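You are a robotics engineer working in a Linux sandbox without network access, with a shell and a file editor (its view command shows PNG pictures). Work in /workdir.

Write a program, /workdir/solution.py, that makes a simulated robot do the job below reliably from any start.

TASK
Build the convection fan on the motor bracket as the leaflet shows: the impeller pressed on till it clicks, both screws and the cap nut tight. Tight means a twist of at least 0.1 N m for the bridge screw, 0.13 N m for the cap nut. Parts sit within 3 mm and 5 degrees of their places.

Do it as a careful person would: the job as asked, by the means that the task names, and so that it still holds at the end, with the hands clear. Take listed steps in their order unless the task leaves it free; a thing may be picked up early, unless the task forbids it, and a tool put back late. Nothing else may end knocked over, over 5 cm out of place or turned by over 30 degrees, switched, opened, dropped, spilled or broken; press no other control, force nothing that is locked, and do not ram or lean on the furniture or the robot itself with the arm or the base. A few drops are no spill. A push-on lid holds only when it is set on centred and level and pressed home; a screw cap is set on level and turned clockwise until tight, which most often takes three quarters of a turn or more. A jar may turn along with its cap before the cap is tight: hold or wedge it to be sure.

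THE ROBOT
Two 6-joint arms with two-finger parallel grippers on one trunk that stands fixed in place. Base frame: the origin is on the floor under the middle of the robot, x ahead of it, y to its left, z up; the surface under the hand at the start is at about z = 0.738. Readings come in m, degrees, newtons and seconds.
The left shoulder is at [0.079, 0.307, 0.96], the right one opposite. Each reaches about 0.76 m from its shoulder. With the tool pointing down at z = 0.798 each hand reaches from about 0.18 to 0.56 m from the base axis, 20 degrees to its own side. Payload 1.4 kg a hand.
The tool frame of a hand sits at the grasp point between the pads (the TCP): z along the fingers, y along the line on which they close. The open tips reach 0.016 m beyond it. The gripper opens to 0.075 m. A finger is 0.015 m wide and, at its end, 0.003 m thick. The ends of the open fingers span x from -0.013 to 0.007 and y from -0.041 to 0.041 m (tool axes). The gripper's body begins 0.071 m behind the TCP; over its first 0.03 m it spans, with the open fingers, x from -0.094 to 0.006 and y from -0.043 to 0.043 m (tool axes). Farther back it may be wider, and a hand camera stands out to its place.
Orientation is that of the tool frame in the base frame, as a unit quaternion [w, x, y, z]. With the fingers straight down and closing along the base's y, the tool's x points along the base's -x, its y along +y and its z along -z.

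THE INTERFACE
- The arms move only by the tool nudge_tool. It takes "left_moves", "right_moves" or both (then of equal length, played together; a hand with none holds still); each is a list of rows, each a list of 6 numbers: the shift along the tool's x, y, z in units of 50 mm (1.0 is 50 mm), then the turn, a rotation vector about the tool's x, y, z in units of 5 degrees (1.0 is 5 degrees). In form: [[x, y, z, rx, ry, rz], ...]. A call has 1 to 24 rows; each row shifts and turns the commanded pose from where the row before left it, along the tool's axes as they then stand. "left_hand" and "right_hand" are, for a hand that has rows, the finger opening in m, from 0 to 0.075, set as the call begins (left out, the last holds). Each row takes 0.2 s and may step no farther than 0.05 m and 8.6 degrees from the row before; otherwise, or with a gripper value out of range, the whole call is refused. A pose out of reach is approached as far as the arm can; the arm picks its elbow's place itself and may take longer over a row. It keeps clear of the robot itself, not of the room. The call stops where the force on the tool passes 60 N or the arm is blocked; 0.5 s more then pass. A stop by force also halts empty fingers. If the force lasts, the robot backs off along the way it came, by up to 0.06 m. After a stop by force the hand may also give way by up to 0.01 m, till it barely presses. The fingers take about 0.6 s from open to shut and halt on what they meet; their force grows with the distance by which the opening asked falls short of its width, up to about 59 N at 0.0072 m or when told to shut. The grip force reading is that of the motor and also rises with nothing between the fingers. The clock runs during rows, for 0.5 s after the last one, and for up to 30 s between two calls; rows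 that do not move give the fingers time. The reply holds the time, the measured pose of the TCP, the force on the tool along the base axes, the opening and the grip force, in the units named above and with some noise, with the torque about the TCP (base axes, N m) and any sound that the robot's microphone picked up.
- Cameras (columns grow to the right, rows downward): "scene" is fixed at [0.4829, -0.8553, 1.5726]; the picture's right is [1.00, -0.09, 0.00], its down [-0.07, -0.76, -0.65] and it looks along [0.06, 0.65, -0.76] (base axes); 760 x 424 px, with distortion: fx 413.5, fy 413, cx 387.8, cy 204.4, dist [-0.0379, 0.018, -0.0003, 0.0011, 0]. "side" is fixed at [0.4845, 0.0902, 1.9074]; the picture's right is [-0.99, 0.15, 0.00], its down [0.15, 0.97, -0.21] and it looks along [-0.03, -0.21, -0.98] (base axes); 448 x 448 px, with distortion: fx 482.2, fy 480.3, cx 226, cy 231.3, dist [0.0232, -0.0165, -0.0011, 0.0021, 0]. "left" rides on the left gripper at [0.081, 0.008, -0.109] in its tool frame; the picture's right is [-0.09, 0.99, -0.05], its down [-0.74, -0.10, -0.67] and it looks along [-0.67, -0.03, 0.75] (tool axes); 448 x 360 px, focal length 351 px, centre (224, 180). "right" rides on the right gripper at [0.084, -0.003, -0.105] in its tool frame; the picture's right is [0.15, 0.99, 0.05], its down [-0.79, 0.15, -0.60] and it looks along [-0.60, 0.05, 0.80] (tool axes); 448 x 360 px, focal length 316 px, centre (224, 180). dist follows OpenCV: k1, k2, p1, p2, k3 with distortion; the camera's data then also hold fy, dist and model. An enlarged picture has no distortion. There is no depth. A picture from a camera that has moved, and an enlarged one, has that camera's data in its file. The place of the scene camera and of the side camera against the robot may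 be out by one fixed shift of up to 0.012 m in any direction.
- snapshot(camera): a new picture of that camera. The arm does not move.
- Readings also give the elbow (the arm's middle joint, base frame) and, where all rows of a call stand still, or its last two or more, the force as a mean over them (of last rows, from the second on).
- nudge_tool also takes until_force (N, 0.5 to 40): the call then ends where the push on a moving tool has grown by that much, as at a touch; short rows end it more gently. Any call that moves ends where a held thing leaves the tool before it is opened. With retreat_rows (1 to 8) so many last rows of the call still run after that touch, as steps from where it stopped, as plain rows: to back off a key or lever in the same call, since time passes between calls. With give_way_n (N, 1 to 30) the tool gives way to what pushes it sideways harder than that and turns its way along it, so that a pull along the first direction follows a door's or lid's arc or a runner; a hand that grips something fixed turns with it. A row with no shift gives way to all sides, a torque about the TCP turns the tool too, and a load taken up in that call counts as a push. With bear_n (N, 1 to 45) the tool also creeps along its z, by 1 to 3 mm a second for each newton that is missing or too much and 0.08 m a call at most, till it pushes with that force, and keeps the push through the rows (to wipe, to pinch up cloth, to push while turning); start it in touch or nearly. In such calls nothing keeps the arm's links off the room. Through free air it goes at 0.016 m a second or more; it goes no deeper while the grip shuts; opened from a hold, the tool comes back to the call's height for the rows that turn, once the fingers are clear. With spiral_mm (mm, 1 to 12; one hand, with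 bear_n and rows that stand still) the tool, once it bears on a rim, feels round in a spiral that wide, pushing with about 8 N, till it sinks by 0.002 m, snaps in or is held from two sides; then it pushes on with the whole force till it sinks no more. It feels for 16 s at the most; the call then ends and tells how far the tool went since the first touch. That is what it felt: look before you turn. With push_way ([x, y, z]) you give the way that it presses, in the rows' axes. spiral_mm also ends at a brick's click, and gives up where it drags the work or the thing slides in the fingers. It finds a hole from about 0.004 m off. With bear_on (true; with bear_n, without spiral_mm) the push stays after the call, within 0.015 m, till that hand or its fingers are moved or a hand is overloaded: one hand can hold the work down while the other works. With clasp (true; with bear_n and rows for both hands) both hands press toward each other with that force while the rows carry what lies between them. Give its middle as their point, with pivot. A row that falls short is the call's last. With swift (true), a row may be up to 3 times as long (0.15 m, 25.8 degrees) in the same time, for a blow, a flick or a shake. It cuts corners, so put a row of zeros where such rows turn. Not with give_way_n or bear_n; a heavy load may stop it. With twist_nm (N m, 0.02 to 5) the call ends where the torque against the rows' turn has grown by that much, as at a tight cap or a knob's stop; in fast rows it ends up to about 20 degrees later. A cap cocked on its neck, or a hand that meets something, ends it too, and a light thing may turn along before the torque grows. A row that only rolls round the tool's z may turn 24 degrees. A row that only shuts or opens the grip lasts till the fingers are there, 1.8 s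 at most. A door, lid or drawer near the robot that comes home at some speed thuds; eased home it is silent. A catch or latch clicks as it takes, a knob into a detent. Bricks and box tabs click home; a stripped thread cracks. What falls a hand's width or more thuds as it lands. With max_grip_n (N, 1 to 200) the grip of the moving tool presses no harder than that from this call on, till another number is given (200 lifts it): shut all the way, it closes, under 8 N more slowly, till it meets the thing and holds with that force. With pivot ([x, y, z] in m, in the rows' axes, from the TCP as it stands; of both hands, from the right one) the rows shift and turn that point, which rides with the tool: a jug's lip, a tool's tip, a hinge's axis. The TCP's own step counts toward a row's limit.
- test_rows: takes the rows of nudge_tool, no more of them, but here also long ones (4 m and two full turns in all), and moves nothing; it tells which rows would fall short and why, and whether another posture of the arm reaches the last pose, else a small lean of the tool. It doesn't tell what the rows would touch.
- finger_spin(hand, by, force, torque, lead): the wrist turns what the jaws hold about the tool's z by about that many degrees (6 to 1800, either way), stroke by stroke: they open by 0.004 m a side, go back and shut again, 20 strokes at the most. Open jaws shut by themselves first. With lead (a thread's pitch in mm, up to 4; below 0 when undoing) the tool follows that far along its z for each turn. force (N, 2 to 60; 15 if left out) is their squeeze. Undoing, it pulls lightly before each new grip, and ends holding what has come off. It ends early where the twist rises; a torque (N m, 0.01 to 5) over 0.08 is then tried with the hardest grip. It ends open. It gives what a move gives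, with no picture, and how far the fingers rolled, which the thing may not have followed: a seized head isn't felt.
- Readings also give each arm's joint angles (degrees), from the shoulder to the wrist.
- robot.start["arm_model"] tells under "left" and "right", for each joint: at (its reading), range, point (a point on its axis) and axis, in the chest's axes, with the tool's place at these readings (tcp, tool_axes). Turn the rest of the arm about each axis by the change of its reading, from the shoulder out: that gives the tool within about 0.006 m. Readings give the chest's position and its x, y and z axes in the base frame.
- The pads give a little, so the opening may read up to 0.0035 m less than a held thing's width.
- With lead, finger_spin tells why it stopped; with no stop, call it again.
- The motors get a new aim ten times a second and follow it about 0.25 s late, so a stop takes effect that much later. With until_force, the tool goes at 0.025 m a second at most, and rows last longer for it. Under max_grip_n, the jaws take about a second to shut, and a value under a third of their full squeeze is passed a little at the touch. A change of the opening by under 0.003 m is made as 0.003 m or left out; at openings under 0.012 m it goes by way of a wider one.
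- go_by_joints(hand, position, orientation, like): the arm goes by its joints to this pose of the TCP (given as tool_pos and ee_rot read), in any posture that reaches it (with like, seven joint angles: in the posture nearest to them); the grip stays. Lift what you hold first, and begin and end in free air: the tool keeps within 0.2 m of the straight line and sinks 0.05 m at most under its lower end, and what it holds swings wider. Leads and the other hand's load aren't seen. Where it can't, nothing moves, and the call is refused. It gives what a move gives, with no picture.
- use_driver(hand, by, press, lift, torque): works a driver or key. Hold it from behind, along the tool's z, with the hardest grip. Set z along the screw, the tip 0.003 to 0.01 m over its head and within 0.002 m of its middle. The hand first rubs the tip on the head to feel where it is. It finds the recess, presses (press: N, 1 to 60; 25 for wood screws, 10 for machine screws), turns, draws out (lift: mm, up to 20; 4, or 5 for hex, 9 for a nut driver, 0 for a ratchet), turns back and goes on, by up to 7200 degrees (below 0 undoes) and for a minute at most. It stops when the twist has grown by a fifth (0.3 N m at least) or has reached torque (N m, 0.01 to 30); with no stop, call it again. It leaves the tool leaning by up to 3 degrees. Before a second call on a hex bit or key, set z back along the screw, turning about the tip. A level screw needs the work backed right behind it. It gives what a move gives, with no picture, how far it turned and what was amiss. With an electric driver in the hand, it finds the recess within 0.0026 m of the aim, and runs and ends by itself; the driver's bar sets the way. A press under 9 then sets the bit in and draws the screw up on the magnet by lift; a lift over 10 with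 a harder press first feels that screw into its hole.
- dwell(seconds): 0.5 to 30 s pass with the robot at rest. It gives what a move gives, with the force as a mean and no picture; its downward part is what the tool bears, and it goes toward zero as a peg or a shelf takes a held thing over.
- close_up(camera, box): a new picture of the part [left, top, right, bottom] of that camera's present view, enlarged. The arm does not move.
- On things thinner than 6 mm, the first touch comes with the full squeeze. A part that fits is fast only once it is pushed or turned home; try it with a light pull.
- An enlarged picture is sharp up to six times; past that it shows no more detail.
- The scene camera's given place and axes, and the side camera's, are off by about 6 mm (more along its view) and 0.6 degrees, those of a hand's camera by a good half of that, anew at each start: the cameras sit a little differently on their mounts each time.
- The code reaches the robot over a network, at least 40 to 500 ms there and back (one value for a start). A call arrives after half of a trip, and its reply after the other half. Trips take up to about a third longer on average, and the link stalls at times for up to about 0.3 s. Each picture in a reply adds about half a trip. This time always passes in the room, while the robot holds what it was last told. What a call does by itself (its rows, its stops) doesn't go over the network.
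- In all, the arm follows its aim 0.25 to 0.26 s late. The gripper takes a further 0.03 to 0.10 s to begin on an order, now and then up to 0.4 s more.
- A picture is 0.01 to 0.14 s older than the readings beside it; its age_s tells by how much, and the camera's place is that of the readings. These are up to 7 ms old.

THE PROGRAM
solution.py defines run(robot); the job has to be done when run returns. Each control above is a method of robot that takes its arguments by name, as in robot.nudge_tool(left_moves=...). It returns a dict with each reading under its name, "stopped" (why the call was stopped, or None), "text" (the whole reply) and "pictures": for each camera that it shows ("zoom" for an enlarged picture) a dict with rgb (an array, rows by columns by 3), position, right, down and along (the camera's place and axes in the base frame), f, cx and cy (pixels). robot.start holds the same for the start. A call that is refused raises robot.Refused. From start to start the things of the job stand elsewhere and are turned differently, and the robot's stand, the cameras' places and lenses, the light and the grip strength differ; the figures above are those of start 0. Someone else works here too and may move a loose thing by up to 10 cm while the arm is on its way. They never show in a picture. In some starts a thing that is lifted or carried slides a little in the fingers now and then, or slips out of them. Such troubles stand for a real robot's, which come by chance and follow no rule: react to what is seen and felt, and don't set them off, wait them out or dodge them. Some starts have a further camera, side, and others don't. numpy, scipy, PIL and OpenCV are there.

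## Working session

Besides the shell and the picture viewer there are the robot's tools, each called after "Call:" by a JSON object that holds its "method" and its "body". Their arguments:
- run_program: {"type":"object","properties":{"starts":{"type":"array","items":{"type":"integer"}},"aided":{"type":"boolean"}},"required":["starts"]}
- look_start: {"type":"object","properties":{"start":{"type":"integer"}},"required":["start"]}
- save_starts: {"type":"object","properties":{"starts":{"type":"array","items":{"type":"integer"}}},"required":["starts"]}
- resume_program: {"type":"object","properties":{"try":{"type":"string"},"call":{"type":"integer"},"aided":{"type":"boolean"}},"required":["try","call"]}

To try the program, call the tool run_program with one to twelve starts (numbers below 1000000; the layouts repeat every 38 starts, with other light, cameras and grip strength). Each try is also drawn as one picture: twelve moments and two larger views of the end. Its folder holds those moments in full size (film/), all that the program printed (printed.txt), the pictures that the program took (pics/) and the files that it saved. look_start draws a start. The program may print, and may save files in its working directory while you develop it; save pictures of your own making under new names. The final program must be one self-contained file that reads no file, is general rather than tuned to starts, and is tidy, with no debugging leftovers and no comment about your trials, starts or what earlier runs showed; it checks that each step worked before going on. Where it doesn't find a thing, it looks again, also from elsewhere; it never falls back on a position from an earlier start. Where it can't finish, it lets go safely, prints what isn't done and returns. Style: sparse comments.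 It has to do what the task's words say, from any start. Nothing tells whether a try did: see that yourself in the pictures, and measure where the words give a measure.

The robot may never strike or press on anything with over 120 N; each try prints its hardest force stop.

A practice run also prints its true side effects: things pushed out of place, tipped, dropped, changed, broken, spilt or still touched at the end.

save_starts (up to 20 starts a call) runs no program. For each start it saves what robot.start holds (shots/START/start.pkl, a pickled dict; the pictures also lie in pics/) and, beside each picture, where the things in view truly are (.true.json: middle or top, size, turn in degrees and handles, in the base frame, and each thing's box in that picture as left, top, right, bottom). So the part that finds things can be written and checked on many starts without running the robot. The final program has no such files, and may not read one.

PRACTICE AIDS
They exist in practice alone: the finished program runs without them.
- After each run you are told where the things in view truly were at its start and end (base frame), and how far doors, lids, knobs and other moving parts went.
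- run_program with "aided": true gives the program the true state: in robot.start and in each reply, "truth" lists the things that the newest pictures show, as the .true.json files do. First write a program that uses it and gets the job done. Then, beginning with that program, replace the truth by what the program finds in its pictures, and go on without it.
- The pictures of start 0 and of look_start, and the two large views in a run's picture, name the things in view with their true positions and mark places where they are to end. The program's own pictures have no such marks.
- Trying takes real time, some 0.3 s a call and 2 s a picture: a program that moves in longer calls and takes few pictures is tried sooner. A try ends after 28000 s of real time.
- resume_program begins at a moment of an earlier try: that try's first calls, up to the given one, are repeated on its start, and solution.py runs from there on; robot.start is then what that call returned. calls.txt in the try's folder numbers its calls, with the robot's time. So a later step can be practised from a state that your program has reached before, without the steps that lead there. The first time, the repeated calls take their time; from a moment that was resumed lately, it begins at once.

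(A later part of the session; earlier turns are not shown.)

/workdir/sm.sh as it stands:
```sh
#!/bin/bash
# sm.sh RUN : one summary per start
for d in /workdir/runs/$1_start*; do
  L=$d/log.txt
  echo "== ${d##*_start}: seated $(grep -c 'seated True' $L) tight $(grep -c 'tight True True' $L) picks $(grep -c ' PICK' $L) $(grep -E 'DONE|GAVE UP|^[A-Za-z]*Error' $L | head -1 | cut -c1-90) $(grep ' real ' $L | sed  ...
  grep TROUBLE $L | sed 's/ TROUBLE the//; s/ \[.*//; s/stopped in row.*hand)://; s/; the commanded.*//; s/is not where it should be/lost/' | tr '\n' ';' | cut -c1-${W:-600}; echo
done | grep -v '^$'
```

Call:
{"method": "run_program", "body": {"starts": [0,1,2,3,4,5,7,8,9,10,11,12], "aided": true}}

```text
start 0: the simulator could not run this start; take another

start 1: the program ran to its end; ended at 1047 s after 540 calls; force stops 0; side effects: none; picture: runs/037_start1/film.png
truly, at the start (base frame, m): motor bracket middle [0.436, -0.187, 0.764], turned 14.0 degrees; long spacer middle [0.51, 0.034, 0.743], turned -102.0 degrees; short spacer middle [0.263, -0.265, 0.741], turned -142.0 degrees; long spacer middle [0.564, -0.216, 0.743], turned -2.0 degrees; short spacer middle [0.306, -0.421, 0.741], turned -109.0 degrees; motor rotor middle [0.404, 0.12, 0.795], turned -72.0 degrees; motor stator middle [0.459, -0.027, 0.75], turned -132.0 degrees; thrust bush middle [0.566, 0.203, 0.74], turned -174.0 degrees; bearing bridge middle [0.311, -0.133, 0.74], turned 23.0 degrees; cooling disc middle [0.528, -0.287, 0.741], turned 175.0 degrees; shaft collar middle [0.317, -0.359, 0.741], turned -96.0 degrees; fiber washer middle [0.272, -0.324, 0.751], turned -87.0 degrees; bridge screw middle [0.415, 0.183, 0.739], turned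 18.0 degrees; bridge screw middle [0.36, 0.164, 0.739], turned 124.0 degrees; fan impeller middle [0.465, -0.417, 0.744], turned -4.0 degrees; cap nut middle [0.665, 0.22, 0.744], turned 19.0 degrees
truly, at the end (base frame, m): motor bracket middle [0.359, 0.019, 0.764], turned 56.0 degrees; long spacer middle [0.374, 0.041, 0.75], turned -52.0 degrees; short spacer middle [0.374, 0.04, 0.784], turned -140.0 degrees; long spacer middle [0.345, -0.002, 0.75], turned 43.0 degrees; short spacer middle [0.345, -0.003, 0.784], turned -39.0 degrees; motor rotor middle [0.359, 0.019, 0.802], turned -76.0 degrees; motor stator middle [0.368, 0.031, 0.773], turned 56.0 degrees; thrust bush middle [0.359, 0.019, 0.783], turned 152.0 degrees; bearing bridge middle [0.359, 0.018, 0.795], turned 55.0 degrees; cooling disc middle [0.528, -0.287, 0.741], turned 175.0 degrees; shaft collar middle [0.317, -0.359, 0.741], turned -96.0 degrees; fiber washer middle [0.272, -0.324, 0.751], turned -87.0 degrees; bridge screw middle [0.415, 0.183, 0.739], turned 18.0 degrees; bridge screw middle [0.36, 0.164, 0.739], turned 124.0 degrees; fan impeller middle [0.465, -0.417, 0.744], turned -4.0 degrees; cap nut middle [0.665, 0.22, 0.744], turned 19.0 degrees
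GAVE UP the screw is not where it should be

start 2: the program ran to its end; ended at 1545 s after 884 calls; force stops 0; side effects: none; picture: runs/037_start2/film.png
truly, at the start (base frame, m): motor bracket middle [0.49, -0.184, 0.77], turned -100.0 degrees; long spacer middle [0.617, -0.285, 0.749], turned -29.0 degrees; short spacer middle [0.386, 0.085, 0.747], turned 161.0 degrees; long spacer middle [0.314, -0.286, 0.749], turned -164.0 degrees; short spacer middle [0.43, -0.357, 0.747], turned -119.0 degrees; motor rotor middle [0.595, -0.101, 0.801], turned 76.0 degrees; motor stator middle [0.515, 0.025, 0.756], turned 47.0 degrees; thrust bush middle [0.343, -0.203, 0.747], turned -100.0 degrees; bearing bridge middle [0.379, -0.137, 0.746], turned -44.0 degrees; cooling disc middle [0.595, -0.225, 0.747], turned -77.0 degrees; shaft collar middle [0.539, -0.444, 0.747], turned -22.0 degrees; fiber washer middle [0.567, -0.375, 0.756], turned 30.0 degrees; bridge screw middle [0.414, 0.01, 0.746], turned 177.0 degrees; bridge screw middle [0.63, 0.207, 0.746], turned 18.0 degrees; fan impeller middle [0.492, -0.575, 0.75], turned 93.0 degrees; cap nut middle [0.355, -0.3, 0.75], turned 153.0 degrees
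truly, at the end (base frame, m): motor bracket middle [0.404, -0.111, 0.77], turned -63.0 degrees; long spacer middle [0.416, -0.134, 0.756], turned -74.0 degrees; short spacer middle [0.415, -0.135, 0.79], turned 173.0 degrees; long spacer middle [0.391, -0.089, 0.756], turned 97.0 degrees; short spacer middle [0.392, -0.088, 0.79], turned -63.0 degrees; motor rotor middle [0.404, -0.112, 0.808], turned 83.0 degrees; motor stator middle [0.412, -0.125, 0.779], turned -62.0 degrees; thrust bush middle [0.404, -0.111, 0.79], turned -89.0 degrees; bearing bridge middle [0.403, -0.111, 0.801], turned -63.0 degrees; cooling disc middle [0.595, -0.225, 0.747], turned -77.0 degrees; shaft collar middle [0.539, -0.444, 0.747], turned -22.0 degrees; fiber washer middle [0.567, -0.375, 0.756], turned 30.0 degrees; bridge screw middle [0.392, -0.088, 0.804], turned 147.0 degrees; bridge screw middle [0.416, -0.134, 0.805], turned -93.0 degrees; fan impeller middle [0.492, -0.575, 0.75], turned 93.0 degrees; cap nut middle [0.355, -0.3, 0.75], turned 153.0 degrees
GAVE UP the screw is not tight yet

start 3: the program ran to its end; ended at 2328 s after 1027 calls; force stops 0; side effects: none; picture: runs/037_start3/film.png
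truly, at the start (base frame, m): motor bracket middle [0.495, -0.157, 0.765], turned 21.0 degrees; long spacer middle [0.339, -0.292, 0.744], turned -108.0 degrees; short spacer middle [0.603, 0.25, 0.742], turned -43.0 degrees; long spacer middle [0.443, -0.32, 0.744], turned 149.0 degrees; short spacer middle [0.348, -0.115, 0.742], turned -149.0 degrees; motor rotor middle [0.564, -0.338, 0.796], turned 142.0 degrees; motor stator middle [0.456, 0.006, 0.751], turned 174.0 degrees; thrust bush middle [0.471, 0.074, 0.742], turned 174.0 degrees; bearing bridge middle [0.324, -0.208, 0.741], turned -29.0 degrees; cooling disc middle [0.321, -0.35, 0.742], turned -53.0 degrees; shaft collar middle [0.248, -0.306, 0.742], turned 117.0 degrees; fiber washer middle [0.497, -0.311, 0.75], turned 84.0 degrees; bridge screw middle [0.296, -0.114, 0.74], turned -9.0 degrees; bridge screw middle [0.522, 0.117, 0.74], turned 119.0 degrees; fan impeller middle [0.466, -0.486, 0.745], turned -53.0 degrees; cap nut middle [0.301, -0.087, 0.745], turned 114.0 degrees
truly, at the end (base frame, m): motor bracket middle [0.359, 0.014, 0.765], turned 66.0 degrees; long spacer middle [0.349, -0.011, 0.751], turned -45.0 degrees; short spacer middle [0.37, 0.037, 0.785], turned 176.0 degrees; long spacer middle [0.371, 0.037, 0.751], turned -140.0 degrees; short spacer middle [0.349, -0.01, 0.785], turned -92.0 degrees; motor rotor middle [0.36, 0.012, 0.803], turned 18.0 degrees; motor stator middle [0.365, 0.028, 0.774], turned 66.0 degrees; thrust bush middle [0.36, 0.012, 0.785], turned -11.0 degrees; bearing bridge middle [0.36, 0.013, 0.796], turned 66.0 degrees; cooling disc middle [0.36, 0.011, 0.815], turned 165.0 degrees; shaft collar middle [0.36, 0.011, 0.827], turned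 -112.0 degrees; fiber washer middle [0.361, 0.01, 0.85], turned -158.0 degrees; bridge screw middle [0.349, -0.01, 0.799], turned -34.0 degrees; bridge screw middle [0.37, 0.037, 0.799], turned 14.0 degrees; fan impeller middle [0.36, 0.01, 0.843], turned 168.0 degrees; cap nut middle [0.361, 0.009, 0.86], turned -53.0 degrees

start 4: the program ran to its end; ended at 2243 s after 1048 calls; force stops 0; side effects: none; picture: runs/037_start4/film.png
truly, at the start (base frame, m): motor bracket middle [0.55, -0.085, 0.764], turned -33.0 degrees; long spacer middle [0.454, 0.259, 0.743], turned -4.0 degrees; short spacer middle [0.478, -0.157, 0.741], turned 40.0 degrees; long spacer middle [0.46, 0.21, 0.743], turned -82.0 degrees; short spacer middle [0.304, -0.344, 0.741], turned 42.0 degrees; motor rotor middle [0.526, 0.177, 0.795], turned 103.0 degrees; motor stator middle [0.435, 0.328, 0.75], turned -15.0 degrees; thrust bush middle [0.372, 0.141, 0.741], turned 114.0 degrees; bearing bridge middle [0.383, 0.081, 0.74], turned 93.0 degrees; cooling disc middle [0.364, -0.007, 0.741], turned -5.0 degrees; shaft collar middle [0.31, -0.223, 0.741], turned -117.0 degrees; fiber washer middle [0.561, -0.242, 0.751], turned 44.0 degrees; bridge screw middle [0.414, 0.179, 0.74], turned 128.0 degrees; bridge screw middle [0.622, 0.049, 0.74], turned 33.0 degrees; fan impeller middle [0.519, -0.377, 0.744], turned 141.0 degrees; cap nut middle [0.414, -0.106, 0.744], turned -93.0 degrees
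truly, at the end (base frame, m): motor bracket middle [0.383, -0.143, 0.764], turned -66.0 degrees; long spacer middle [0.372, -0.118, 0.75], turned -68.0 degrees; short spacer middle [0.372, -0.119, 0.784], turned 80.0 degrees; long spacer middle [0.394, -0.166, 0.75], turned -137.0 degrees; short spacer middle [0.394, -0.167, 0.784], turned 40.0 degrees; motor rotor middle [0.383, -0.143, 0.802], turned 38.0 degrees; motor stator middle [0.39, -0.158, 0.773], turned -66.0 degrees; thrust bush middle [0.383, -0.143, 0.784], turned 69.0 degrees; bearing bridge middle [0.383, -0.143, 0.795], turned 114.0 degrees; cooling disc middle [0.383, -0.143, 0.814], turned -25.0 degrees; shaft collar middle [0.383, -0.143, 0.826], turned -92.0 degrees; fiber washer middle [0.383, -0.143, 0.849], turned 22.0 degrees; fan impeller middle [0.383, -0.143, 0.842], turned 150.0 degrees; cap nut middle [0.383, -0.143, 0.86], turned -92.0 degrees; cross screwdriver middle [0.478, -0.656, 0.842], turned 80.0 degrees; tool block middle [0.477, -0.658, 0.769], turned -106.0 degrees

start 5: the program ran to its end; ended at 1240 s after 730 calls; force stops 0; side effects: none; picture: runs/037_start5/film.png
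truly, at the start (base frame, m): motor bracket middle [0.524, -0.02, 0.769], turned 173.0 degrees; long spacer middle [0.329, -0.099, 0.748], turned 17.0 degrees; short spacer middle [0.455, 0.245, 0.746], turned 118.0 degrees; long spacer middle [0.382, 0.024, 0.748], turned 166.0 degrees; short spacer middle [0.56, -0.202, 0.746], turned 73.0 degrees; motor rotor middle [0.316, 0.03, 0.8], turned -81.0 degrees; motor stator middle [0.454, 0.412, 0.755], turned -13.0 degrees; thrust bush middle [0.49, 0.216, 0.745], turned -61.0 degrees; bearing bridge middle [0.383, -0.191, 0.745], turned 10.0 degrees; cooling disc middle [0.378, -0.078, 0.746], turned -90.0 degrees; shaft collar middle [0.385, -0.151, 0.746], turned -99.0 degrees; fiber washer middle [0.367, -0.326, 0.754], turned -105.0 degrees; bridge screw middle [0.468, 0.128, 0.744], turned 74.0 degrees; bridge screw middle [0.505, 0.288, 0.744], turned 56.0 degrees; fan impeller middle [0.553, -0.325, 0.749], turned 155.0 degrees; cap nut middle [0.473, -0.167, 0.749], turned -172.0 degrees
truly, at the end (base frame, m): motor bracket middle [0.374, 0.139, 0.769], turned -122.0 degrees; long spacer middle [0.388, 0.161, 0.755], turned -36.0 degrees; short spacer middle [0.389, 0.162, 0.789], turned 112.0 degrees; long spacer middle [0.36, 0.117, 0.755], turned 142.0 degrees; short spacer middle [0.361, 0.117, 0.789], turned 125.0 degrees; motor rotor middle [0.374, 0.139, 0.807], turned -74.0 degrees; motor stator middle [0.366, 0.126, 0.778], turned -122.0 degrees; thrust bush middle [0.374, 0.139, 0.788], turned -79.0 degrees; bearing bridge middle [0.374, 0.139, 0.8], turned 59.0 degrees; cooling disc middle [0.378, -0.078, 0.746], turned -90.0 degrees; shaft collar middle [0.385, -0.151, 0.746], turned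 -99.0 degrees; fiber washer middle [0.367, -0.326, 0.754], turned -105.0 degrees; bridge screw middle [0.361, 0.117, 0.804], turned -142.0 degrees; bridge screw middle [0.388, 0.161, 0.804], turned 80.0 degrees; fan impeller middle [0.553, -0.325, 0.749], turned 155.0 degrees; cap nut middle [0.473, -0.167, 0.749], turned -172.0 degrees
GAVE UP the screw is not tight yet

start 7: the program ran to its end; ended at 3087 s after 1550 calls; force stops 0; side effects: none; picture: runs/037_start7/film.png
truly, at the start (base frame, m): motor bracket middle [0.65, -0.097, 0.777], turned 68.0 degrees; long spacer middle [0.381, -0.134, 0.756], turned 178.0 degrees; short spacer middle [0.474, -0.228, 0.754], turned 140.0 degrees; long spacer middle [0.477, 0.001, 0.756], turned 55.0 degrees; short spacer middle [0.372, -0.257, 0.754], turned 16.0 degrees; motor rotor middle [0.729, 0.117, 0.807], turned 14.0 degrees; motor stator middle [0.509, 0.14, 0.762], turned 86.0 degrees; thrust bush middle [0.604, 0.038, 0.753], turned 171.0 degrees; bearing bridge middle [0.44, 0.081, 0.752], turned 106.0 degrees; cooling disc middle [0.421, -0.084, 0.754], turned -172.0 degrees; shaft collar middle [0.368, -0.098, 0.754], turned -54.0 degrees; fiber washer middle [0.557, -0.029, 0.764], turned 107.0 degrees; bridge screw middle [0.48, 0.272, 0.752], turned -88.0 degrees; bridge screw middle [0.679, 0.266, 0.752], turned 112.0 degrees; fan impeller middle [0.55, -0.403, 0.757], turned 116.0 degrees; cap nut middle [0.582, -0.267, 0.756], turned 112.0 degrees
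truly, at the end (base frame, m): motor bracket middle [0.43, -0.094, 0.777], turned 117.0 degrees; long spacer middle [0.441, -0.117, 0.763], turned 138.0 degrees; short spacer middle [0.441, -0.117, 0.797], turned 122.0 degrees; long spacer middle [0.418, -0.07, 0.763], turned 33.0 degrees; short spacer middle [0.419, -0.071, 0.797], turned -69.0 degrees; motor rotor middle [0.43, -0.094, 0.815], turned -9.0 degrees; motor stator middle [0.423, -0.079, 0.785], turned 116.0 degrees; thrust bush middle [0.43, -0.094, 0.796], turned 161.0 degrees; bearing bridge middle [0.431, -0.094, 0.807], turned 117.0 degrees; cooling disc middle [0.43, -0.094, 0.827], turned 174.0 degrees; shaft collar middle [0.43, -0.094, 0.839], turned -64.0 degrees; fiber washer middle [0.456, -0.023, 0.75], turned 68.0 degrees; bridge screw middle [0.418, -0.071, 0.807], turned -109.0 degrees; bridge screw middle [0.442, -0.117, 0.807], turned 166.0 degrees; fan impeller middle [0.43, -0.094, 0.855], turned -168.0 degrees; cap nut middle [0.582, -0.267, 0.756], turned 112.0 degrees
GAVE UP the washer is not to be found

start 8: the program ran to its end; ended at 2800 s after 1229 calls; force stops 0; side effects: none; picture: runs/037_start8/film.png
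truly, at the start (base frame, m): motor bracket middle [0.553, 0.092, 0.777], turned 169.0 degrees; long spacer middle [0.645, -0.028, 0.756], turned 98.0 degrees; short spacer middle [0.408, -0.101, 0.754], turned 8.0 degrees; long spacer middle [0.413, 0.085, 0.756], turned -65.0 degrees; short spacer middle [0.695, -0.12, 0.754], turned -17.0 degrees; motor rotor middle [0.374, 0.175, 0.808], turned -105.0 degrees; motor stator middle [0.43, 0.468, 0.763], turned 13.0 degrees; thrust bush middle [0.438, 0.136, 0.754], turned 40.0 degrees; bearing bridge middle [0.546, -0.158, 0.753], turned 131.0 degrees; cooling disc middle [0.529, -0.012, 0.754], turned 107.0 degrees; shaft collar middle [0.537, -0.277, 0.754], turned -89.0 degrees; fiber washer middle [0.477, 0.228, 0.764], turned -50.0 degrees; bridge screw middle [0.344, 0.238, 0.752], turned -171.0 degrees; bridge screw middle [0.528, 0.225, 0.752], turned 75.0 degrees; fan impeller middle [0.684, -0.299, 0.757], turned 95.0 degrees; cap nut middle [0.423, -0.158, 0.757], turned -108.0 degrees
truly, at the end (base frame, m): motor bracket middle [0.421, 0.103, 0.777], turned -129.0 degrees; long spacer middle [0.405, 0.084, 0.763], turned 124.0 degrees; short spacer middle [0.438, 0.123, 0.797], turned 161.0 degrees; long spacer middle [0.438, 0.124, 0.763], turned 28.0 degrees; short spacer middle [0.406, 0.083, 0.797], turned 102.0 degrees; motor rotor middle [0.421, 0.103, 0.815], turned -138.0 degrees; motor stator middle [0.412, 0.091, 0.785], turned -129.0 degrees; thrust bush middle [0.421, 0.103, 0.797], turned 9.0 degrees; bearing bridge middle [0.421, 0.103, 0.807], turned -129.0 degrees; cooling disc middle [0.421, 0.103, 0.827], turned 114.0 degrees; shaft collar middle [0.421, 0.103, 0.839], turned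 -88.0 degrees; fiber washer middle [0.421, 0.103, 0.862], turned -87.0 degrees; bridge screw middle [0.405, 0.083, 0.808], turned 82.0 degrees; bridge screw middle [0.437, 0.123, 0.811], turned -126.0 degrees; fan impeller middle [0.421, 0.103, 0.855], turned 146.0 degrees; cap nut middle [0.421, 0.103, 0.872], turned -125.0 degrees
EXC olution.py", line 2294, in persist
    CHECKPOINT(self, pending)
    ~~~~~~~~~~^^^^^^^^^^^^^^^
  File "solution.py", line 2457, in CHECKPOINT
    if _time.time() - _T0 > LIMIT: raise SystemError('time limit')
                                   ^^^^^^^^^^^^^^^^^^^^^^^^^^^^^^^
SystemError: time limit

start 9: the program ran to its end; ended at 1578 s after 786 calls; force stops 0; side effects: none; picture: runs/037_start9/film.png
truly, at the start (base frame, m): motor bracket middle [0.599, -0.032, 0.762], turned 77.0 degrees; long spacer middle [0.715, 0.171, 0.741], turned 155.0 degrees; short spacer middle [0.414, 0.15, 0.739], turned 28.0 degrees; long spacer middle [0.427, 0.06, 0.741], turned 79.0 degrees; short spacer middle [0.476, 0.036, 0.739], turned -8.0 degrees; motor rotor middle [0.483, 0.408, 0.793], turned 152.0 degrees; motor stator middle [0.515, 0.206, 0.748], turned 172.0 degrees; thrust bush middle [0.392, -0.095, 0.739], turned -72.0 degrees; bearing bridge middle [0.372, -0.209, 0.738], turned 51.0 degrees; cooling disc middle [0.442, -0.065, 0.739], turned 61.0 degrees; shaft collar middle [0.496, -0.211, 0.739], turned -88.0 degrees; fiber washer middle [0.327, -0.353, 0.748], turned -65.0 degrees; bridge screw middle [0.422, 0.339, 0.738], turned 171.0 degrees; bridge screw middle [0.48, 0.25, 0.738], turned -23.0 degrees; fan impeller middle [0.462, -0.384, 0.742], turned 154.0 degrees; cap nut middle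 [0.334, -0.133, 0.742], turned 61.0 degrees
truly, at the end (base frame, m): motor bracket middle [0.41, 0.074, 0.762], turned 57.0 degrees; long spacer middle [0.424, 0.096, 0.748], turned 176.0 degrees; short spacer middle [0.396, 0.052, 0.782], turned -11.0 degrees; long spacer middle [0.397, 0.053, 0.748], turned 51.0 degrees; short spacer middle [0.425, 0.096, 0.782], turned 87.0 degrees; motor rotor middle [0.41, 0.074, 0.8], turned 93.0 degrees; motor stator middle [0.419, 0.088, 0.771], turned 57.0 degrees; thrust bush middle [0.41, 0.074, 0.782], turned -61.0 degrees; bearing bridge middle [0.41, 0.073, 0.793], turned 56.0 degrees; cooling disc middle [0.442, -0.065, 0.739], turned 61.0 degrees; shaft collar middle [0.496, -0.211, 0.739], turned -88.0 degrees; fiber washer middle [0.327, -0.353, 0.748], turned -65.0 degrees; bridge screw middle [0.396, 0.052, 0.795], turned 133.0 degrees; bridge screw middle [0.424, 0.096, 0.797], turned 141.0 degrees; fan impeller middle [0.462, -0.384, 0.742], turned 154.0 degrees; cap nut middle [0.334, -0.133, 0.742], turned 61.0 degrees
GAVE UP the screw is not tight yet

start 10: the simulator could not run this start; take another

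start 11: the simulator could not run this start; take another

start 12: the program ran to its end; ended at 1078 s after 639 calls; force stops 0; side effects: none; picture: runs/037_start12/film.png
truly, at the start (base frame, m): motor bracket middle [0.485, -0.071, 0.765], turned -96.0 degrees; long spacer middle [0.516, -0.269, 0.744], turned 155.0 degrees; short spacer middle [0.392, 0.058, 0.742], turned 51.0 degrees; long spacer middle [0.377, -0.167, 0.744], turned -109.0 degrees; short spacer middle [0.283, -0.363, 0.742], turned -34.0 degrees; motor rotor middle [0.343, -0.032, 0.796], turned -131.0 degrees; motor stator middle [0.511, 0.079, 0.751], turned -91.0 degrees; thrust bush middle [0.588, 0.234, 0.742], turned 130.0 degrees; bearing bridge middle [0.38, 0.0, 0.741], turned 143.0 degrees; cooling disc middle [0.459, -0.201, 0.742], turned 158.0 degrees; shaft collar middle [0.477, 0.33, 0.742], turned -70.0 degrees; fiber washer middle [0.629, -0.226, 0.75], turned 125.0 degrees; bridge screw middle [0.591, 0.101, 0.74], turned -142.0 degrees; bridge screw middle [0.636, -0.008, 0.74], turned -78.0 degrees; fan impeller middle [0.464, -0.406, 0.745], turned 148.0 degrees; cap nut middle [0.302, -0.303, 0.745], turned 150.0 degrees
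truly, at the end (base frame, m): motor bracket middle [0.394, 0.169, 0.765], turned -112.0 degrees; long spacer middle [0.385, 0.145, 0.751], turned -134.0 degrees; short spacer middle [0.404, 0.193, 0.785], turned 89.0 degrees; long spacer middle [0.404, 0.194, 0.751], turned -24.0 degrees; motor rotor middle [0.395, 0.169, 0.803], turned -105.0 degrees; motor stator middle [0.388, 0.154, 0.774], turned -111.0 degrees; thrust bush middle [0.394, 0.169, 0.785], turned -142.0 degrees; bearing bridge middle [0.395, 0.169, 0.796], turned 68.0 degrees; cooling disc middle [0.459, -0.201, 0.742], turned 158.0 degrees; shaft collar middle [0.477, 0.33, 0.742], turned -70.0 degrees; fiber washer middle [0.629, -0.226, 0.75], turned 125.0 degrees; bridge screw middle [0.591, 0.101, 0.74], turned -142.0 degrees; bridge screw middle [0.404, 0.193, 0.799], turned -24.0 degrees; fan impeller middle [0.464, -0.406, 0.745], turned 148.0 degrees; cap nut middle [0.302, -0.303, 0.745], turned 150.0 degrees; cross screwdriver middle [0.53, -0.662, 0.848], turned 93.0 degrees
GAVE UP the screw is not tight yet
```

```bash
cd /workdir && ls runs | tail -15 && ./sm.sh 037
```

```text
036_start16
036_start3
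036_start8
037_start0
037_start1
037_start10
037_start11
037_start12
037_start2
037_start3
037_start4
037_start5
037_start7
037_start8
037_start9
== 0: seated 0 tight 0 picks 0  
== 1: seated 8 tight 0 picks 13 #539 GAVE UP the screw is not where it should be Traceback (most recent call last): #540 real 2057 cpu 198
#519 screw lost;#524 screw lost;#534 screw lost;#539 screw lost;
== 10: seated 0 tight 0 picks 0  
== 11: seated 0 tight 0 picks 0  
== 12: seated 9 tight 0 picks 11 #637 GAVE UP the screw is not tight yet Traceback (most recent call last): #639 real 2570 cpu 165
#480 screw is not tight yet;#533 screw is not tight yet;#585 screw is not tight yet;#637 screw is not tight yet;
== 2: seated 10 tight 1 picks 17 #883 GAVE UP the screw is not tight yet Traceback (most recent call last): #884 real 3488 cpu 214
#616 screw is not tight yet;#675 grip on the screw missed;#679 screw lost;#687 screw lost;#702 left arm finds no free way;#707 left arm finds no free way;#712 left arm finds no free way;#790 screw is not tight yet;#823 screw is not tight yet;#852 screw is not tight yet;#883 screw is not tight yet;
== 3: seated 15 tight 3 picks 26 #1025 DONE #1027 real 5343 cpu 232
#344 left arm finds no free way;#347 left arm finds no free way;#350 left arm finds no free way;#579 screw lost;#585 screw lost;#599 screw cannot be made out between the fingers;#603 screw lost;#612 screw cannot be made out between the fingers;#712 screw is not tight yet;#967 left arm was stopped:  the held thing left the tool;
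== 4: seated 15 tight 3 picks 21 #1046 DONE #1048 real 5111 cpu 210
#356 bush cannot be made out between the fingers;#360 bush lost;#521 screw is not tight yet;#570 screw is not tight yet;#708 screw is not tight yet;#740 screw is not tight yet;#770 screw is not tight yet;#863 right arm was stopped:  the held thing left the tool;
== 5: seated 10 tight 1 picks 12 #728 GAVE UP the screw is not tight yet Traceback (most recent call last): #730 real 2811 cpu 198
#181 long spacer has slid in the fingers;#507 screw is not tight yet;#644 screw is not tight yet;#672 screw is not tight yet;#700 screw is not tight yet;#728 screw is not tight yet;
== 7: seated 13 tight 2 picks 21 #1549 GAVE UP the washer is not to be found Traceback (most recent call last): #1550 real 5210 cpu 248
#218 bracket lost;#302 rotor lost;#557 bridge is not home;#800 screw is not tight yet;#990 washer lost;#1125 washer is not to be found;#1249 washer is not to be found;#1292 washer lost;#1425 washer is not to be found;#1549 washer is not to be found;
== 8: seated 15 tight 2 picks 23     try: B.build(); say('DONE') #1229 real 5416 cpu 247
#502 short spacer does not go in far enough;#992 left arm was stopped:  the held thing left the tool;#1220 left arm was stopped:  the held thing left the tool;#1229 impeller cannot be made out;
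== 9: seated 10 tight 1 picks 14 #785 GAVE UP the screw is not tight yet Traceback (most recent call last): #786 real 3492 cpu 219
#533 screw is not tight yet;#585 screw is not tight yet;#699 screw is not tight yet;#728 screw is not tight yet;#756 screw is not tight yet;#785 screw is not tight yet;
```

```bash
cd /workdir && wc -l src/*.py dev/*.py && cat build.sh sm.sh lg.sh ed.py
```

```text
   136 src/a_geom.py
   108 src/b_shapes.py
    68 src/c_parts.py
   186 src/d_vision.py
   101 src/e_belief.py
   268 src/f_arm.py
   122 src/g_world.py
   115 src/h_space.py
   208 src/i_plan.py
   465 src/j_skills.py
   302 src/k_find.py
   259 src/l_job.py
    38 dev/base0.py
    82 dev/base1.py
    42 dev/cal.py
    33 dev/cal2.py
  2338 dev/core.py
   130 dev/debug.py
    24 dev/det.py
    24 dev/dims.py
    46 dev/dims2.py
    18 dev/e1.py
    11 dev/e10.py
    22 dev/e11.py
    10 dev/e12.py
    21 dev/e13.py
    21 dev/e14.py
    18 dev/e15.py
    18 dev/e16.py
    22 dev/e17.py
    28 dev/e18.py
    27 dev/e2.py
    33 dev/e3.py
    31 dev/e4.py
    33 dev/e5.py
    29 dev/e6.py
    32 dev/e7.py
    30 dev/e8.py
    25 dev/e9.py
    23 dev/fake.py
     8 dev/full.py
     5 dev/ld.py
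  2468 dev/lib.py
     2 dev/off.py
    14 dev/one.py
     8 dev/plot.py
    18 dev/reach.py
    38 dev/sim.py
    98 dev/vis0.py
  8206 total
#!/bin/bash
cd /workdir; cat src/*.py > dev/core.py; cat dev/core.py dev/debug.py > dev/lib.py
if [ -n "$1" ]; then cat dev/lib.py "$@" > solution.py; else cp dev/core.py solution.py; fi
python3 -m py_compile solution.py
#!/bin/bash
# sm.sh RUN : one summary per start
for d in /workdir/runs/$1_start*; do
  L=$d/log.txt
  echo "== ${d##*_start}: seated $(grep -c 'seated True' $L) tight $(grep -c 'tight True True' $L) picks $(grep -c ' PICK' $L) $(grep -E 'DONE|GAVE UP|^[A-Za-z]*Error' $L | head -1 | cut -c1-90) $(grep ' real ' $L | sed 's/\.[0-9]*//g')"
  grep TROUBLE $L | sed 's/ TROUBLE the//; s/ \[.*//; s/stopped in row.*hand)://; s/; the commanded.*//; s/is not where it should be/lost/' | tr '\n' ';' | cut -c1-${W:-600}; echo
done | grep -v '^$'
#!/bin/bash
# lg.sh START [RUN] ; F=1 keeps fits
R=$(ls -d /workdir/runs/$2*_start$1 | tail -1); P="  fit|  trim|^ +[~^]+$"; [ -n "$F" ] && P=" none$|  trim|^ +[~^]+$"
grep -v -E "$P" $R/log.txt | sed 's/np.float64//g; s/\(\.[0-9][0-9]\)[0-9]*/\1/g; s/  */ /g' | cut -c1-${W:-170}
def sub(f,a,b,n=1):
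    f='/workdir/'+(f if '/' in f else 'src/'+f); s=open(f).read()
    assert s.count(a)>=1 and (n==0 or s.count(a)==n),(f,a,s.count(a)); open(f,'w').write(s.replace(a,b))
def cut(f,a,b,new):
    f='/workdir/'+(f if '/' in f else 'src/'+f); s=open(f).read(); i=s.index(a); j=s.index(b,i) if b else len(s); open(f,'w').write(s[:i]+new+s[j:])
```

```bash
cd /workdir && cat src/l_job.py
```

```text
# ---------------------------------------------------------------- the job

PLATE = np.array([0.08, 0.055])
DETOUR = {'rotor': 3.5, 'impeller': 2.5}


class Builder(Finder):
    """Goes through the leaflet, and finds a way on when a step goes wrong."""

    def __init__(self, robot):
        super().__init__(robot)
        self.seats, self.site, self.builder, self.touched = leaflet(), None, None, False
        self.bad_sites, self.prepared, self.sought = [], set(), set()

    def loose(self, kind=None):
        seated = [seat.part for seat in self.seats]
        return [thing for thing in self.things
                if thing not in seated and thing.kind not in ('bracket', 'rest') and kind in (None, thing.kind)]

    def carrier(self):
        return next((arm for arm in self.arms if arm.held), None)

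    def outlook(self, thing):
        """A plan for a part as the fan will stand when its turn comes."""
        turn = max(k for k, seat in enumerate(self.seats) if seat.kind == thing.kind)
        earlier = [('bracket', np.zeros(3))] + [(seat.kind, seat.place) for seat in self.seats[:turn] if seat.kind != thing.kind]
        gone = [other for other in self.things if other.kind in dict(earlier)]
        return Plan(self, thing, self.seats[turn].target(self.site), gone,
                    [apply(self.site, SKINS[kind] + place) for kind, place in earlier])

    def shift(self, thing, later, limit=np.inf, depth=0):
        """Moves a part to a handier place, or first what is in its way. Tells whether anything was moved."""
        plan = Plan(self, thing, None)
        holds = plan.some_holds()
        if limit > 7 and (not holds or holds[0].cost > 5) and self.unblock(thing, depth):
            return True
        cost, hold, T = plan.halfway(holds, later, self.builder, limit)
        say('halfway', thing.kind, len(holds), cost, limit)
        if hold:
            self.pick(hold)
            self.set_down(hold.arm, T)
        return hold is not None

    def unblock(self, thing, depth=0):
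        """Moves one of the parts away that leave the fingers no room at this one."""
        tree = cKDTree(thing.points())
        gaps = {other: tree.query(other.points())[0].min() for other in self.loose() if other is not thing}
        near = [other for other in sorted(gaps, key=gaps.get)[:4] if gaps[other] < 0.15 and depth < 2]
        for group in itertools.chain(*(itertools.combinations(near, n) for n in (1, 2))):
            holds = Plan(self, thing, None, group).some_holds()
            if holds and holds[0].cost < 4.5 and any(self.shift(other, self.outlook(other), depth=depth + 1) for other in group):
                return True
        return False

    def put_aside(self, arm):
        thing, hold = arm.held, arm.hold
        plan = Plan(self, thing, None)
        hold.grip, hold.space, hold.cost = inv(thing.local()), plan.spaces[arm], 0
        T = self.site if thing.kind == 'bracket' else plan.halfway([hold], self.outlook(thing), self.builder)[2]
        if T is None:
            raise Trouble(f'there is no place to set the {thing.kind} down')
        self.set_down(arm, T)

    def sites(self, bracket):
        """Poses for the bracket at which one arm can build the fan and the other can help, the best first."""
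        parts = [(thing, thing.points()[::1 + len(thing.skin) // 60, :2]) for thing in self.loose()]
        fixed = np.vstack([self.clutter] + [rest.points() for rest in self.known('rest')])
        low, tall = (cKDTree(np.vstack([fixed[fixed[:, 2] > self.level() + z, :2], [9, 9]])) for z in (0, 0.11))
        plate = np.array(list(itertools.product(*(np.linspace(-half, half, 9) for half in PLATE), [0])))

        def cost(T, arm, moved):
            place, floor = T[:2, 3], apply(T, plate)[:, :2]
            helper = norm(place - arm.partner.base[:2])
            total = ((max(abs(norm(place - arm.base[:2]) - 0.38) - 0.025, 0) / 0.014) ** 2 + (max(helper - 0.42, 0) / 0.13) ** 2
                     + (wrap(yaw_of(T) - bearing(place - arm.base[:2]) - np.pi / 2, np.pi) / (18 * DEG)) ** 2
                     + 150 * max(0.17 - tall.query(place)[0], 0) + 100 * max(helper - 0.66, 0))
            if total > 9 or moved and (low.query(floor)[0].min() < 0.014 or self.inland(floor).min() < 6 * MM):
                return np.inf
            for thing, points in parts:
                total += 0.5 * DETOUR.get(thing.kind, 2) * (
                    (moved and (abs((points - place) @ T[:2, :2]) - PLATE).max(1).min() < 0.012)
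                    or 0.5 * (helper > 0.44 and norm(points[0] - arm.base[:2]) > 0.6))
            return total + moved * (1.5 + 2 * norm(place - bracket.place()[:2]))
        options = [(bracket.pose(), arm, False) for arm in self.arms]
        for arm, radius, inward, askew in itertools.product(
                self.arms, np.arange(0.33, 0.44, 0.01), np.arange(0, 66, 1.5) * DEG, np.arange(-30, 31, 10) * DEG):
            heading = inward * arm.mirror
            place = (arm.base + rot(UP * heading)[:, 0] * radius)[:2]
            options.append((yawed(heading + np.pi / 2 + askew, [*place, self.level()]), arm, True))
        costs = [cost(*option) for option in options]
        for k in np.argsort(costs):
            if costs[k] < np.inf and all(norm(options[k][0][:2, 3] - bad) > 0.025 for bad in self.bad_sites * options[k][2]):
                say('site', costs[k], costs[:2], options[k][0][:2, 3], yaw_of(options[k][0]) / DEG, options[k][1].side, options[k][2])
                yield options[k]

    def place_bracket(self):
        """One move toward having the bracket where the arms can work on it. Tells when it is there."""
        if self.carrier():
            return self.put_aside(self.carrier())
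        if not self.known('bracket') and not self.search('bracket'):
            raise Trouble('the bracket is not to be found')
        bracket = self.mounted['bracket'] = self.known('bracket')[0]
        for self.site, self.builder, moved in itertools.islice(self.sites(bracket), 12):
            if not moved:
                self.examine(None, bracket)
                return True
            gaps = {thing: (abs(apply(inv(self.site), thing.points())[:, :2]) - PLATE).max(1).min() for thing in self.loose()}
            crowd = [thing for thing in gaps if gaps[thing] < 7 * MM]
            target = Target([self.site, self.site @ yawed(np.pi)])
            hold = Plan(self, bracket, target, crowd).direct(bracket.pose(), 9)[1]
            if hold and not crowd:
                self.site = target.best(hold.space, hold.grip, hold.width)[1]
                self.pick(hold)
                return self.set_down(hold.arm, self.site)
            if hold and any(self.shift(thing, self.outlook(thing)) for thing in crowd):
                return False
            if not Plan(self, bracket, None).some_holds() and self.unblock(bracket):
                return False
            self.bad_sites.append(self.site[:2, 3])
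        raise Trouble('the bracket cannot be brought within reach')

    def prepare(self):
        """Moves one part that the growing fan would put out of reach. Tells when there is none."""
        if self.carrier():
            return self.put_aside(self.carrier())
        for thing in [thing for thing in self.loose() if thing not in self.prepared]:
            later = self.outlook(thing)
            if later.direct(thing.pose(), 4)[1] is None:
                costs = [min([hold.cost for hold in plan.some_holds()], default=HOPELESS) for plan in (Plan(self, thing, None), later)]
                say('prepare', thing.kind, costs)
                if costs[1] > costs[0] + 1.5 and self.shift(thing, later):
                    return False
            self.prepared.add(thing)
        return True

    def fill(self, seat):
        """One move toward having the part in its seat. Tells when it is there."""
        arm, self.site = self.carrier(), self.mounted['bracket'].pose()
        self.touched = bool(arm or seat.part)
        if arm:
            _, goal, short = seat.target(self.site).best(Space(self, arm), inv(arm.held.local()), arm.hold.width, 2)
            arm.hold.tries += 1
            if arm.held.kind != seat.kind or goal is None or arm.hold.blind or arm.hold.tries > 3:
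                return self.put_aside(arm)
            self.mount(arm, seat, goal, short)
        elif not seat.part:
            if not self.loose(seat.kind) and not self.search(seat.kind):
                raise Trouble(f'the {seat.kind} is not to be found')
            plans = [Plan(self, thing, seat.target(self.site)) for thing in self.loose(seat.kind)]
            plans = [plan for plan in plans if plan.thing.parent is not self.top] or plans
            options = sorted(((*plan.direct(plan.thing.pose(), HOPELESS), plan) for plan in plans), key=lambda option: option[0])
            cost, hold, _ = options[0]
            say('PLAN', seat.kind, cost)
            if not any(cost > 3 and self.shift(plan.thing, plan, cost - DETOUR.get(seat.kind, 2)) for _, _, plan in options):
                if hold is None:
                    raise Trouble(f'the {seat.kind} cannot be taken where it lies')
                self.pick(hold)
        elif seat.kind == 'nut':
            self.wedge(self.builder.partner)
            self.tighten(seat, [self.builder])
            self.park(self.builder)
            self.withdraw(self.builder.partner, 0.05)
            seat.done = True
        elif seat.kind == 'screw':
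            self.tighten(seat, self.arms)
            seat.done = True
        else:
            seat.done = True
        return seat.done

    def lose(self, thing):
        self.last_seen[thing.kind] = thing.place(thing.middle)
        self.things.remove(thing)
        self.sought.discard(thing.kind)
        for seat in self.seats:
            if seat.part is thing:
                seat.part, seat.rounds = None, 0

    def recover(self, trouble):
        """Takes stock after a trouble: what has left the fingers or its place has to be found anew."""
        lost, begun = getattr(trouble, 'thing', None), self.seats[0].part is not None
        for arm in self.arms:
            self.belief.fade(arm.offset, 1, np.eye(6) * (0.15 * DEG) ** 2)
            if arm.held:
                arm.read(self.robot.dwell(seconds=1.0))
            if arm.holding() and arm.held is lost:
                arm.hold.blind, lost = True, None
            elif arm.held and not arm.holding():
                lost, arm.held = arm.held, None
                arm.drag.carry(0)
        if lost in self.things and not (begun and lost.kind == 'bracket'):
            self.lose(lost)
        for arm in sorted(self.arms, key=lambda arm: arm.busy):
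            if not arm.parked:
                arm.relax()
                self.withdraw(arm, 0.05 * arm.busy, 0.03 * self.touched)
                if arm.partner.busy:
                    self.park(arm)
        if self.touched and not self.regain() and not self.carrier():
            raise Trouble('the fan cannot be made out')

    def gather(self):
        """Searches once for each part that has gone missing, so that the hands know what lies where."""
        for kind in [kind for kind in self.missing() if kind not in self.sought]:
            self.sought.add(kind)
            while self.missing()[kind] and self.search(kind, kind not in self.last_seen):
                pass

    def persist(self, move, *arguments):
        """Repeats a move until it tells that its goal is reached."""
        troubles, pending = [], None
        for _ in range(30):
            try:
                CHECKPOINT(self, pending)
                if pending:
                    self.recover(pending)
                    pending = None
                if not self.carrier() and move != self.finish:
                    self.gather()
                if move(*arguments):
                    return
            except (Trouble, self.robot.Refused) as trouble:
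                say('TROUBLE', trouble, tr(getattr(getattr(trouble, 'thing', None), 'kind', None)))
                pending = trouble
                troubles.append(str(trouble))
                if troubles.count(str(trouble)) > 3:
                    raise
        raise Trouble('too many moves were in vain')

    def build(self):
        if self.shore is None:
            self.survey()
        if not self.seats[0].part:
            self.persist(self.place_bracket)
            self.persist(self.prepare)
        for seat in self.seats:
            if not seat.done:
                self.persist(self.fill, seat)

    def finish(self):
        """Sets down what is still held and takes the hands away."""
        if self.carrier():
            return self.put_aside(self.carrier())
        for arm in sorted(self.arms, key=lambda arm: arm.busy):
            self.park(arm)
        return True


def run(robot):
    builder = Builder(robot)
    try:
        builder.build()
    except (Trouble, robot.Refused) as trouble:
        print(f'Stopped: {trouble}. Not done:', ', '.join(seat.kind for seat in builder.seats if not seat.done))
    try:
        builder.persist(builder.finish)
    except (Trouble, robot.Refused) as trouble:
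        print(f'The hands could not be taken clear: {trouble}')
```

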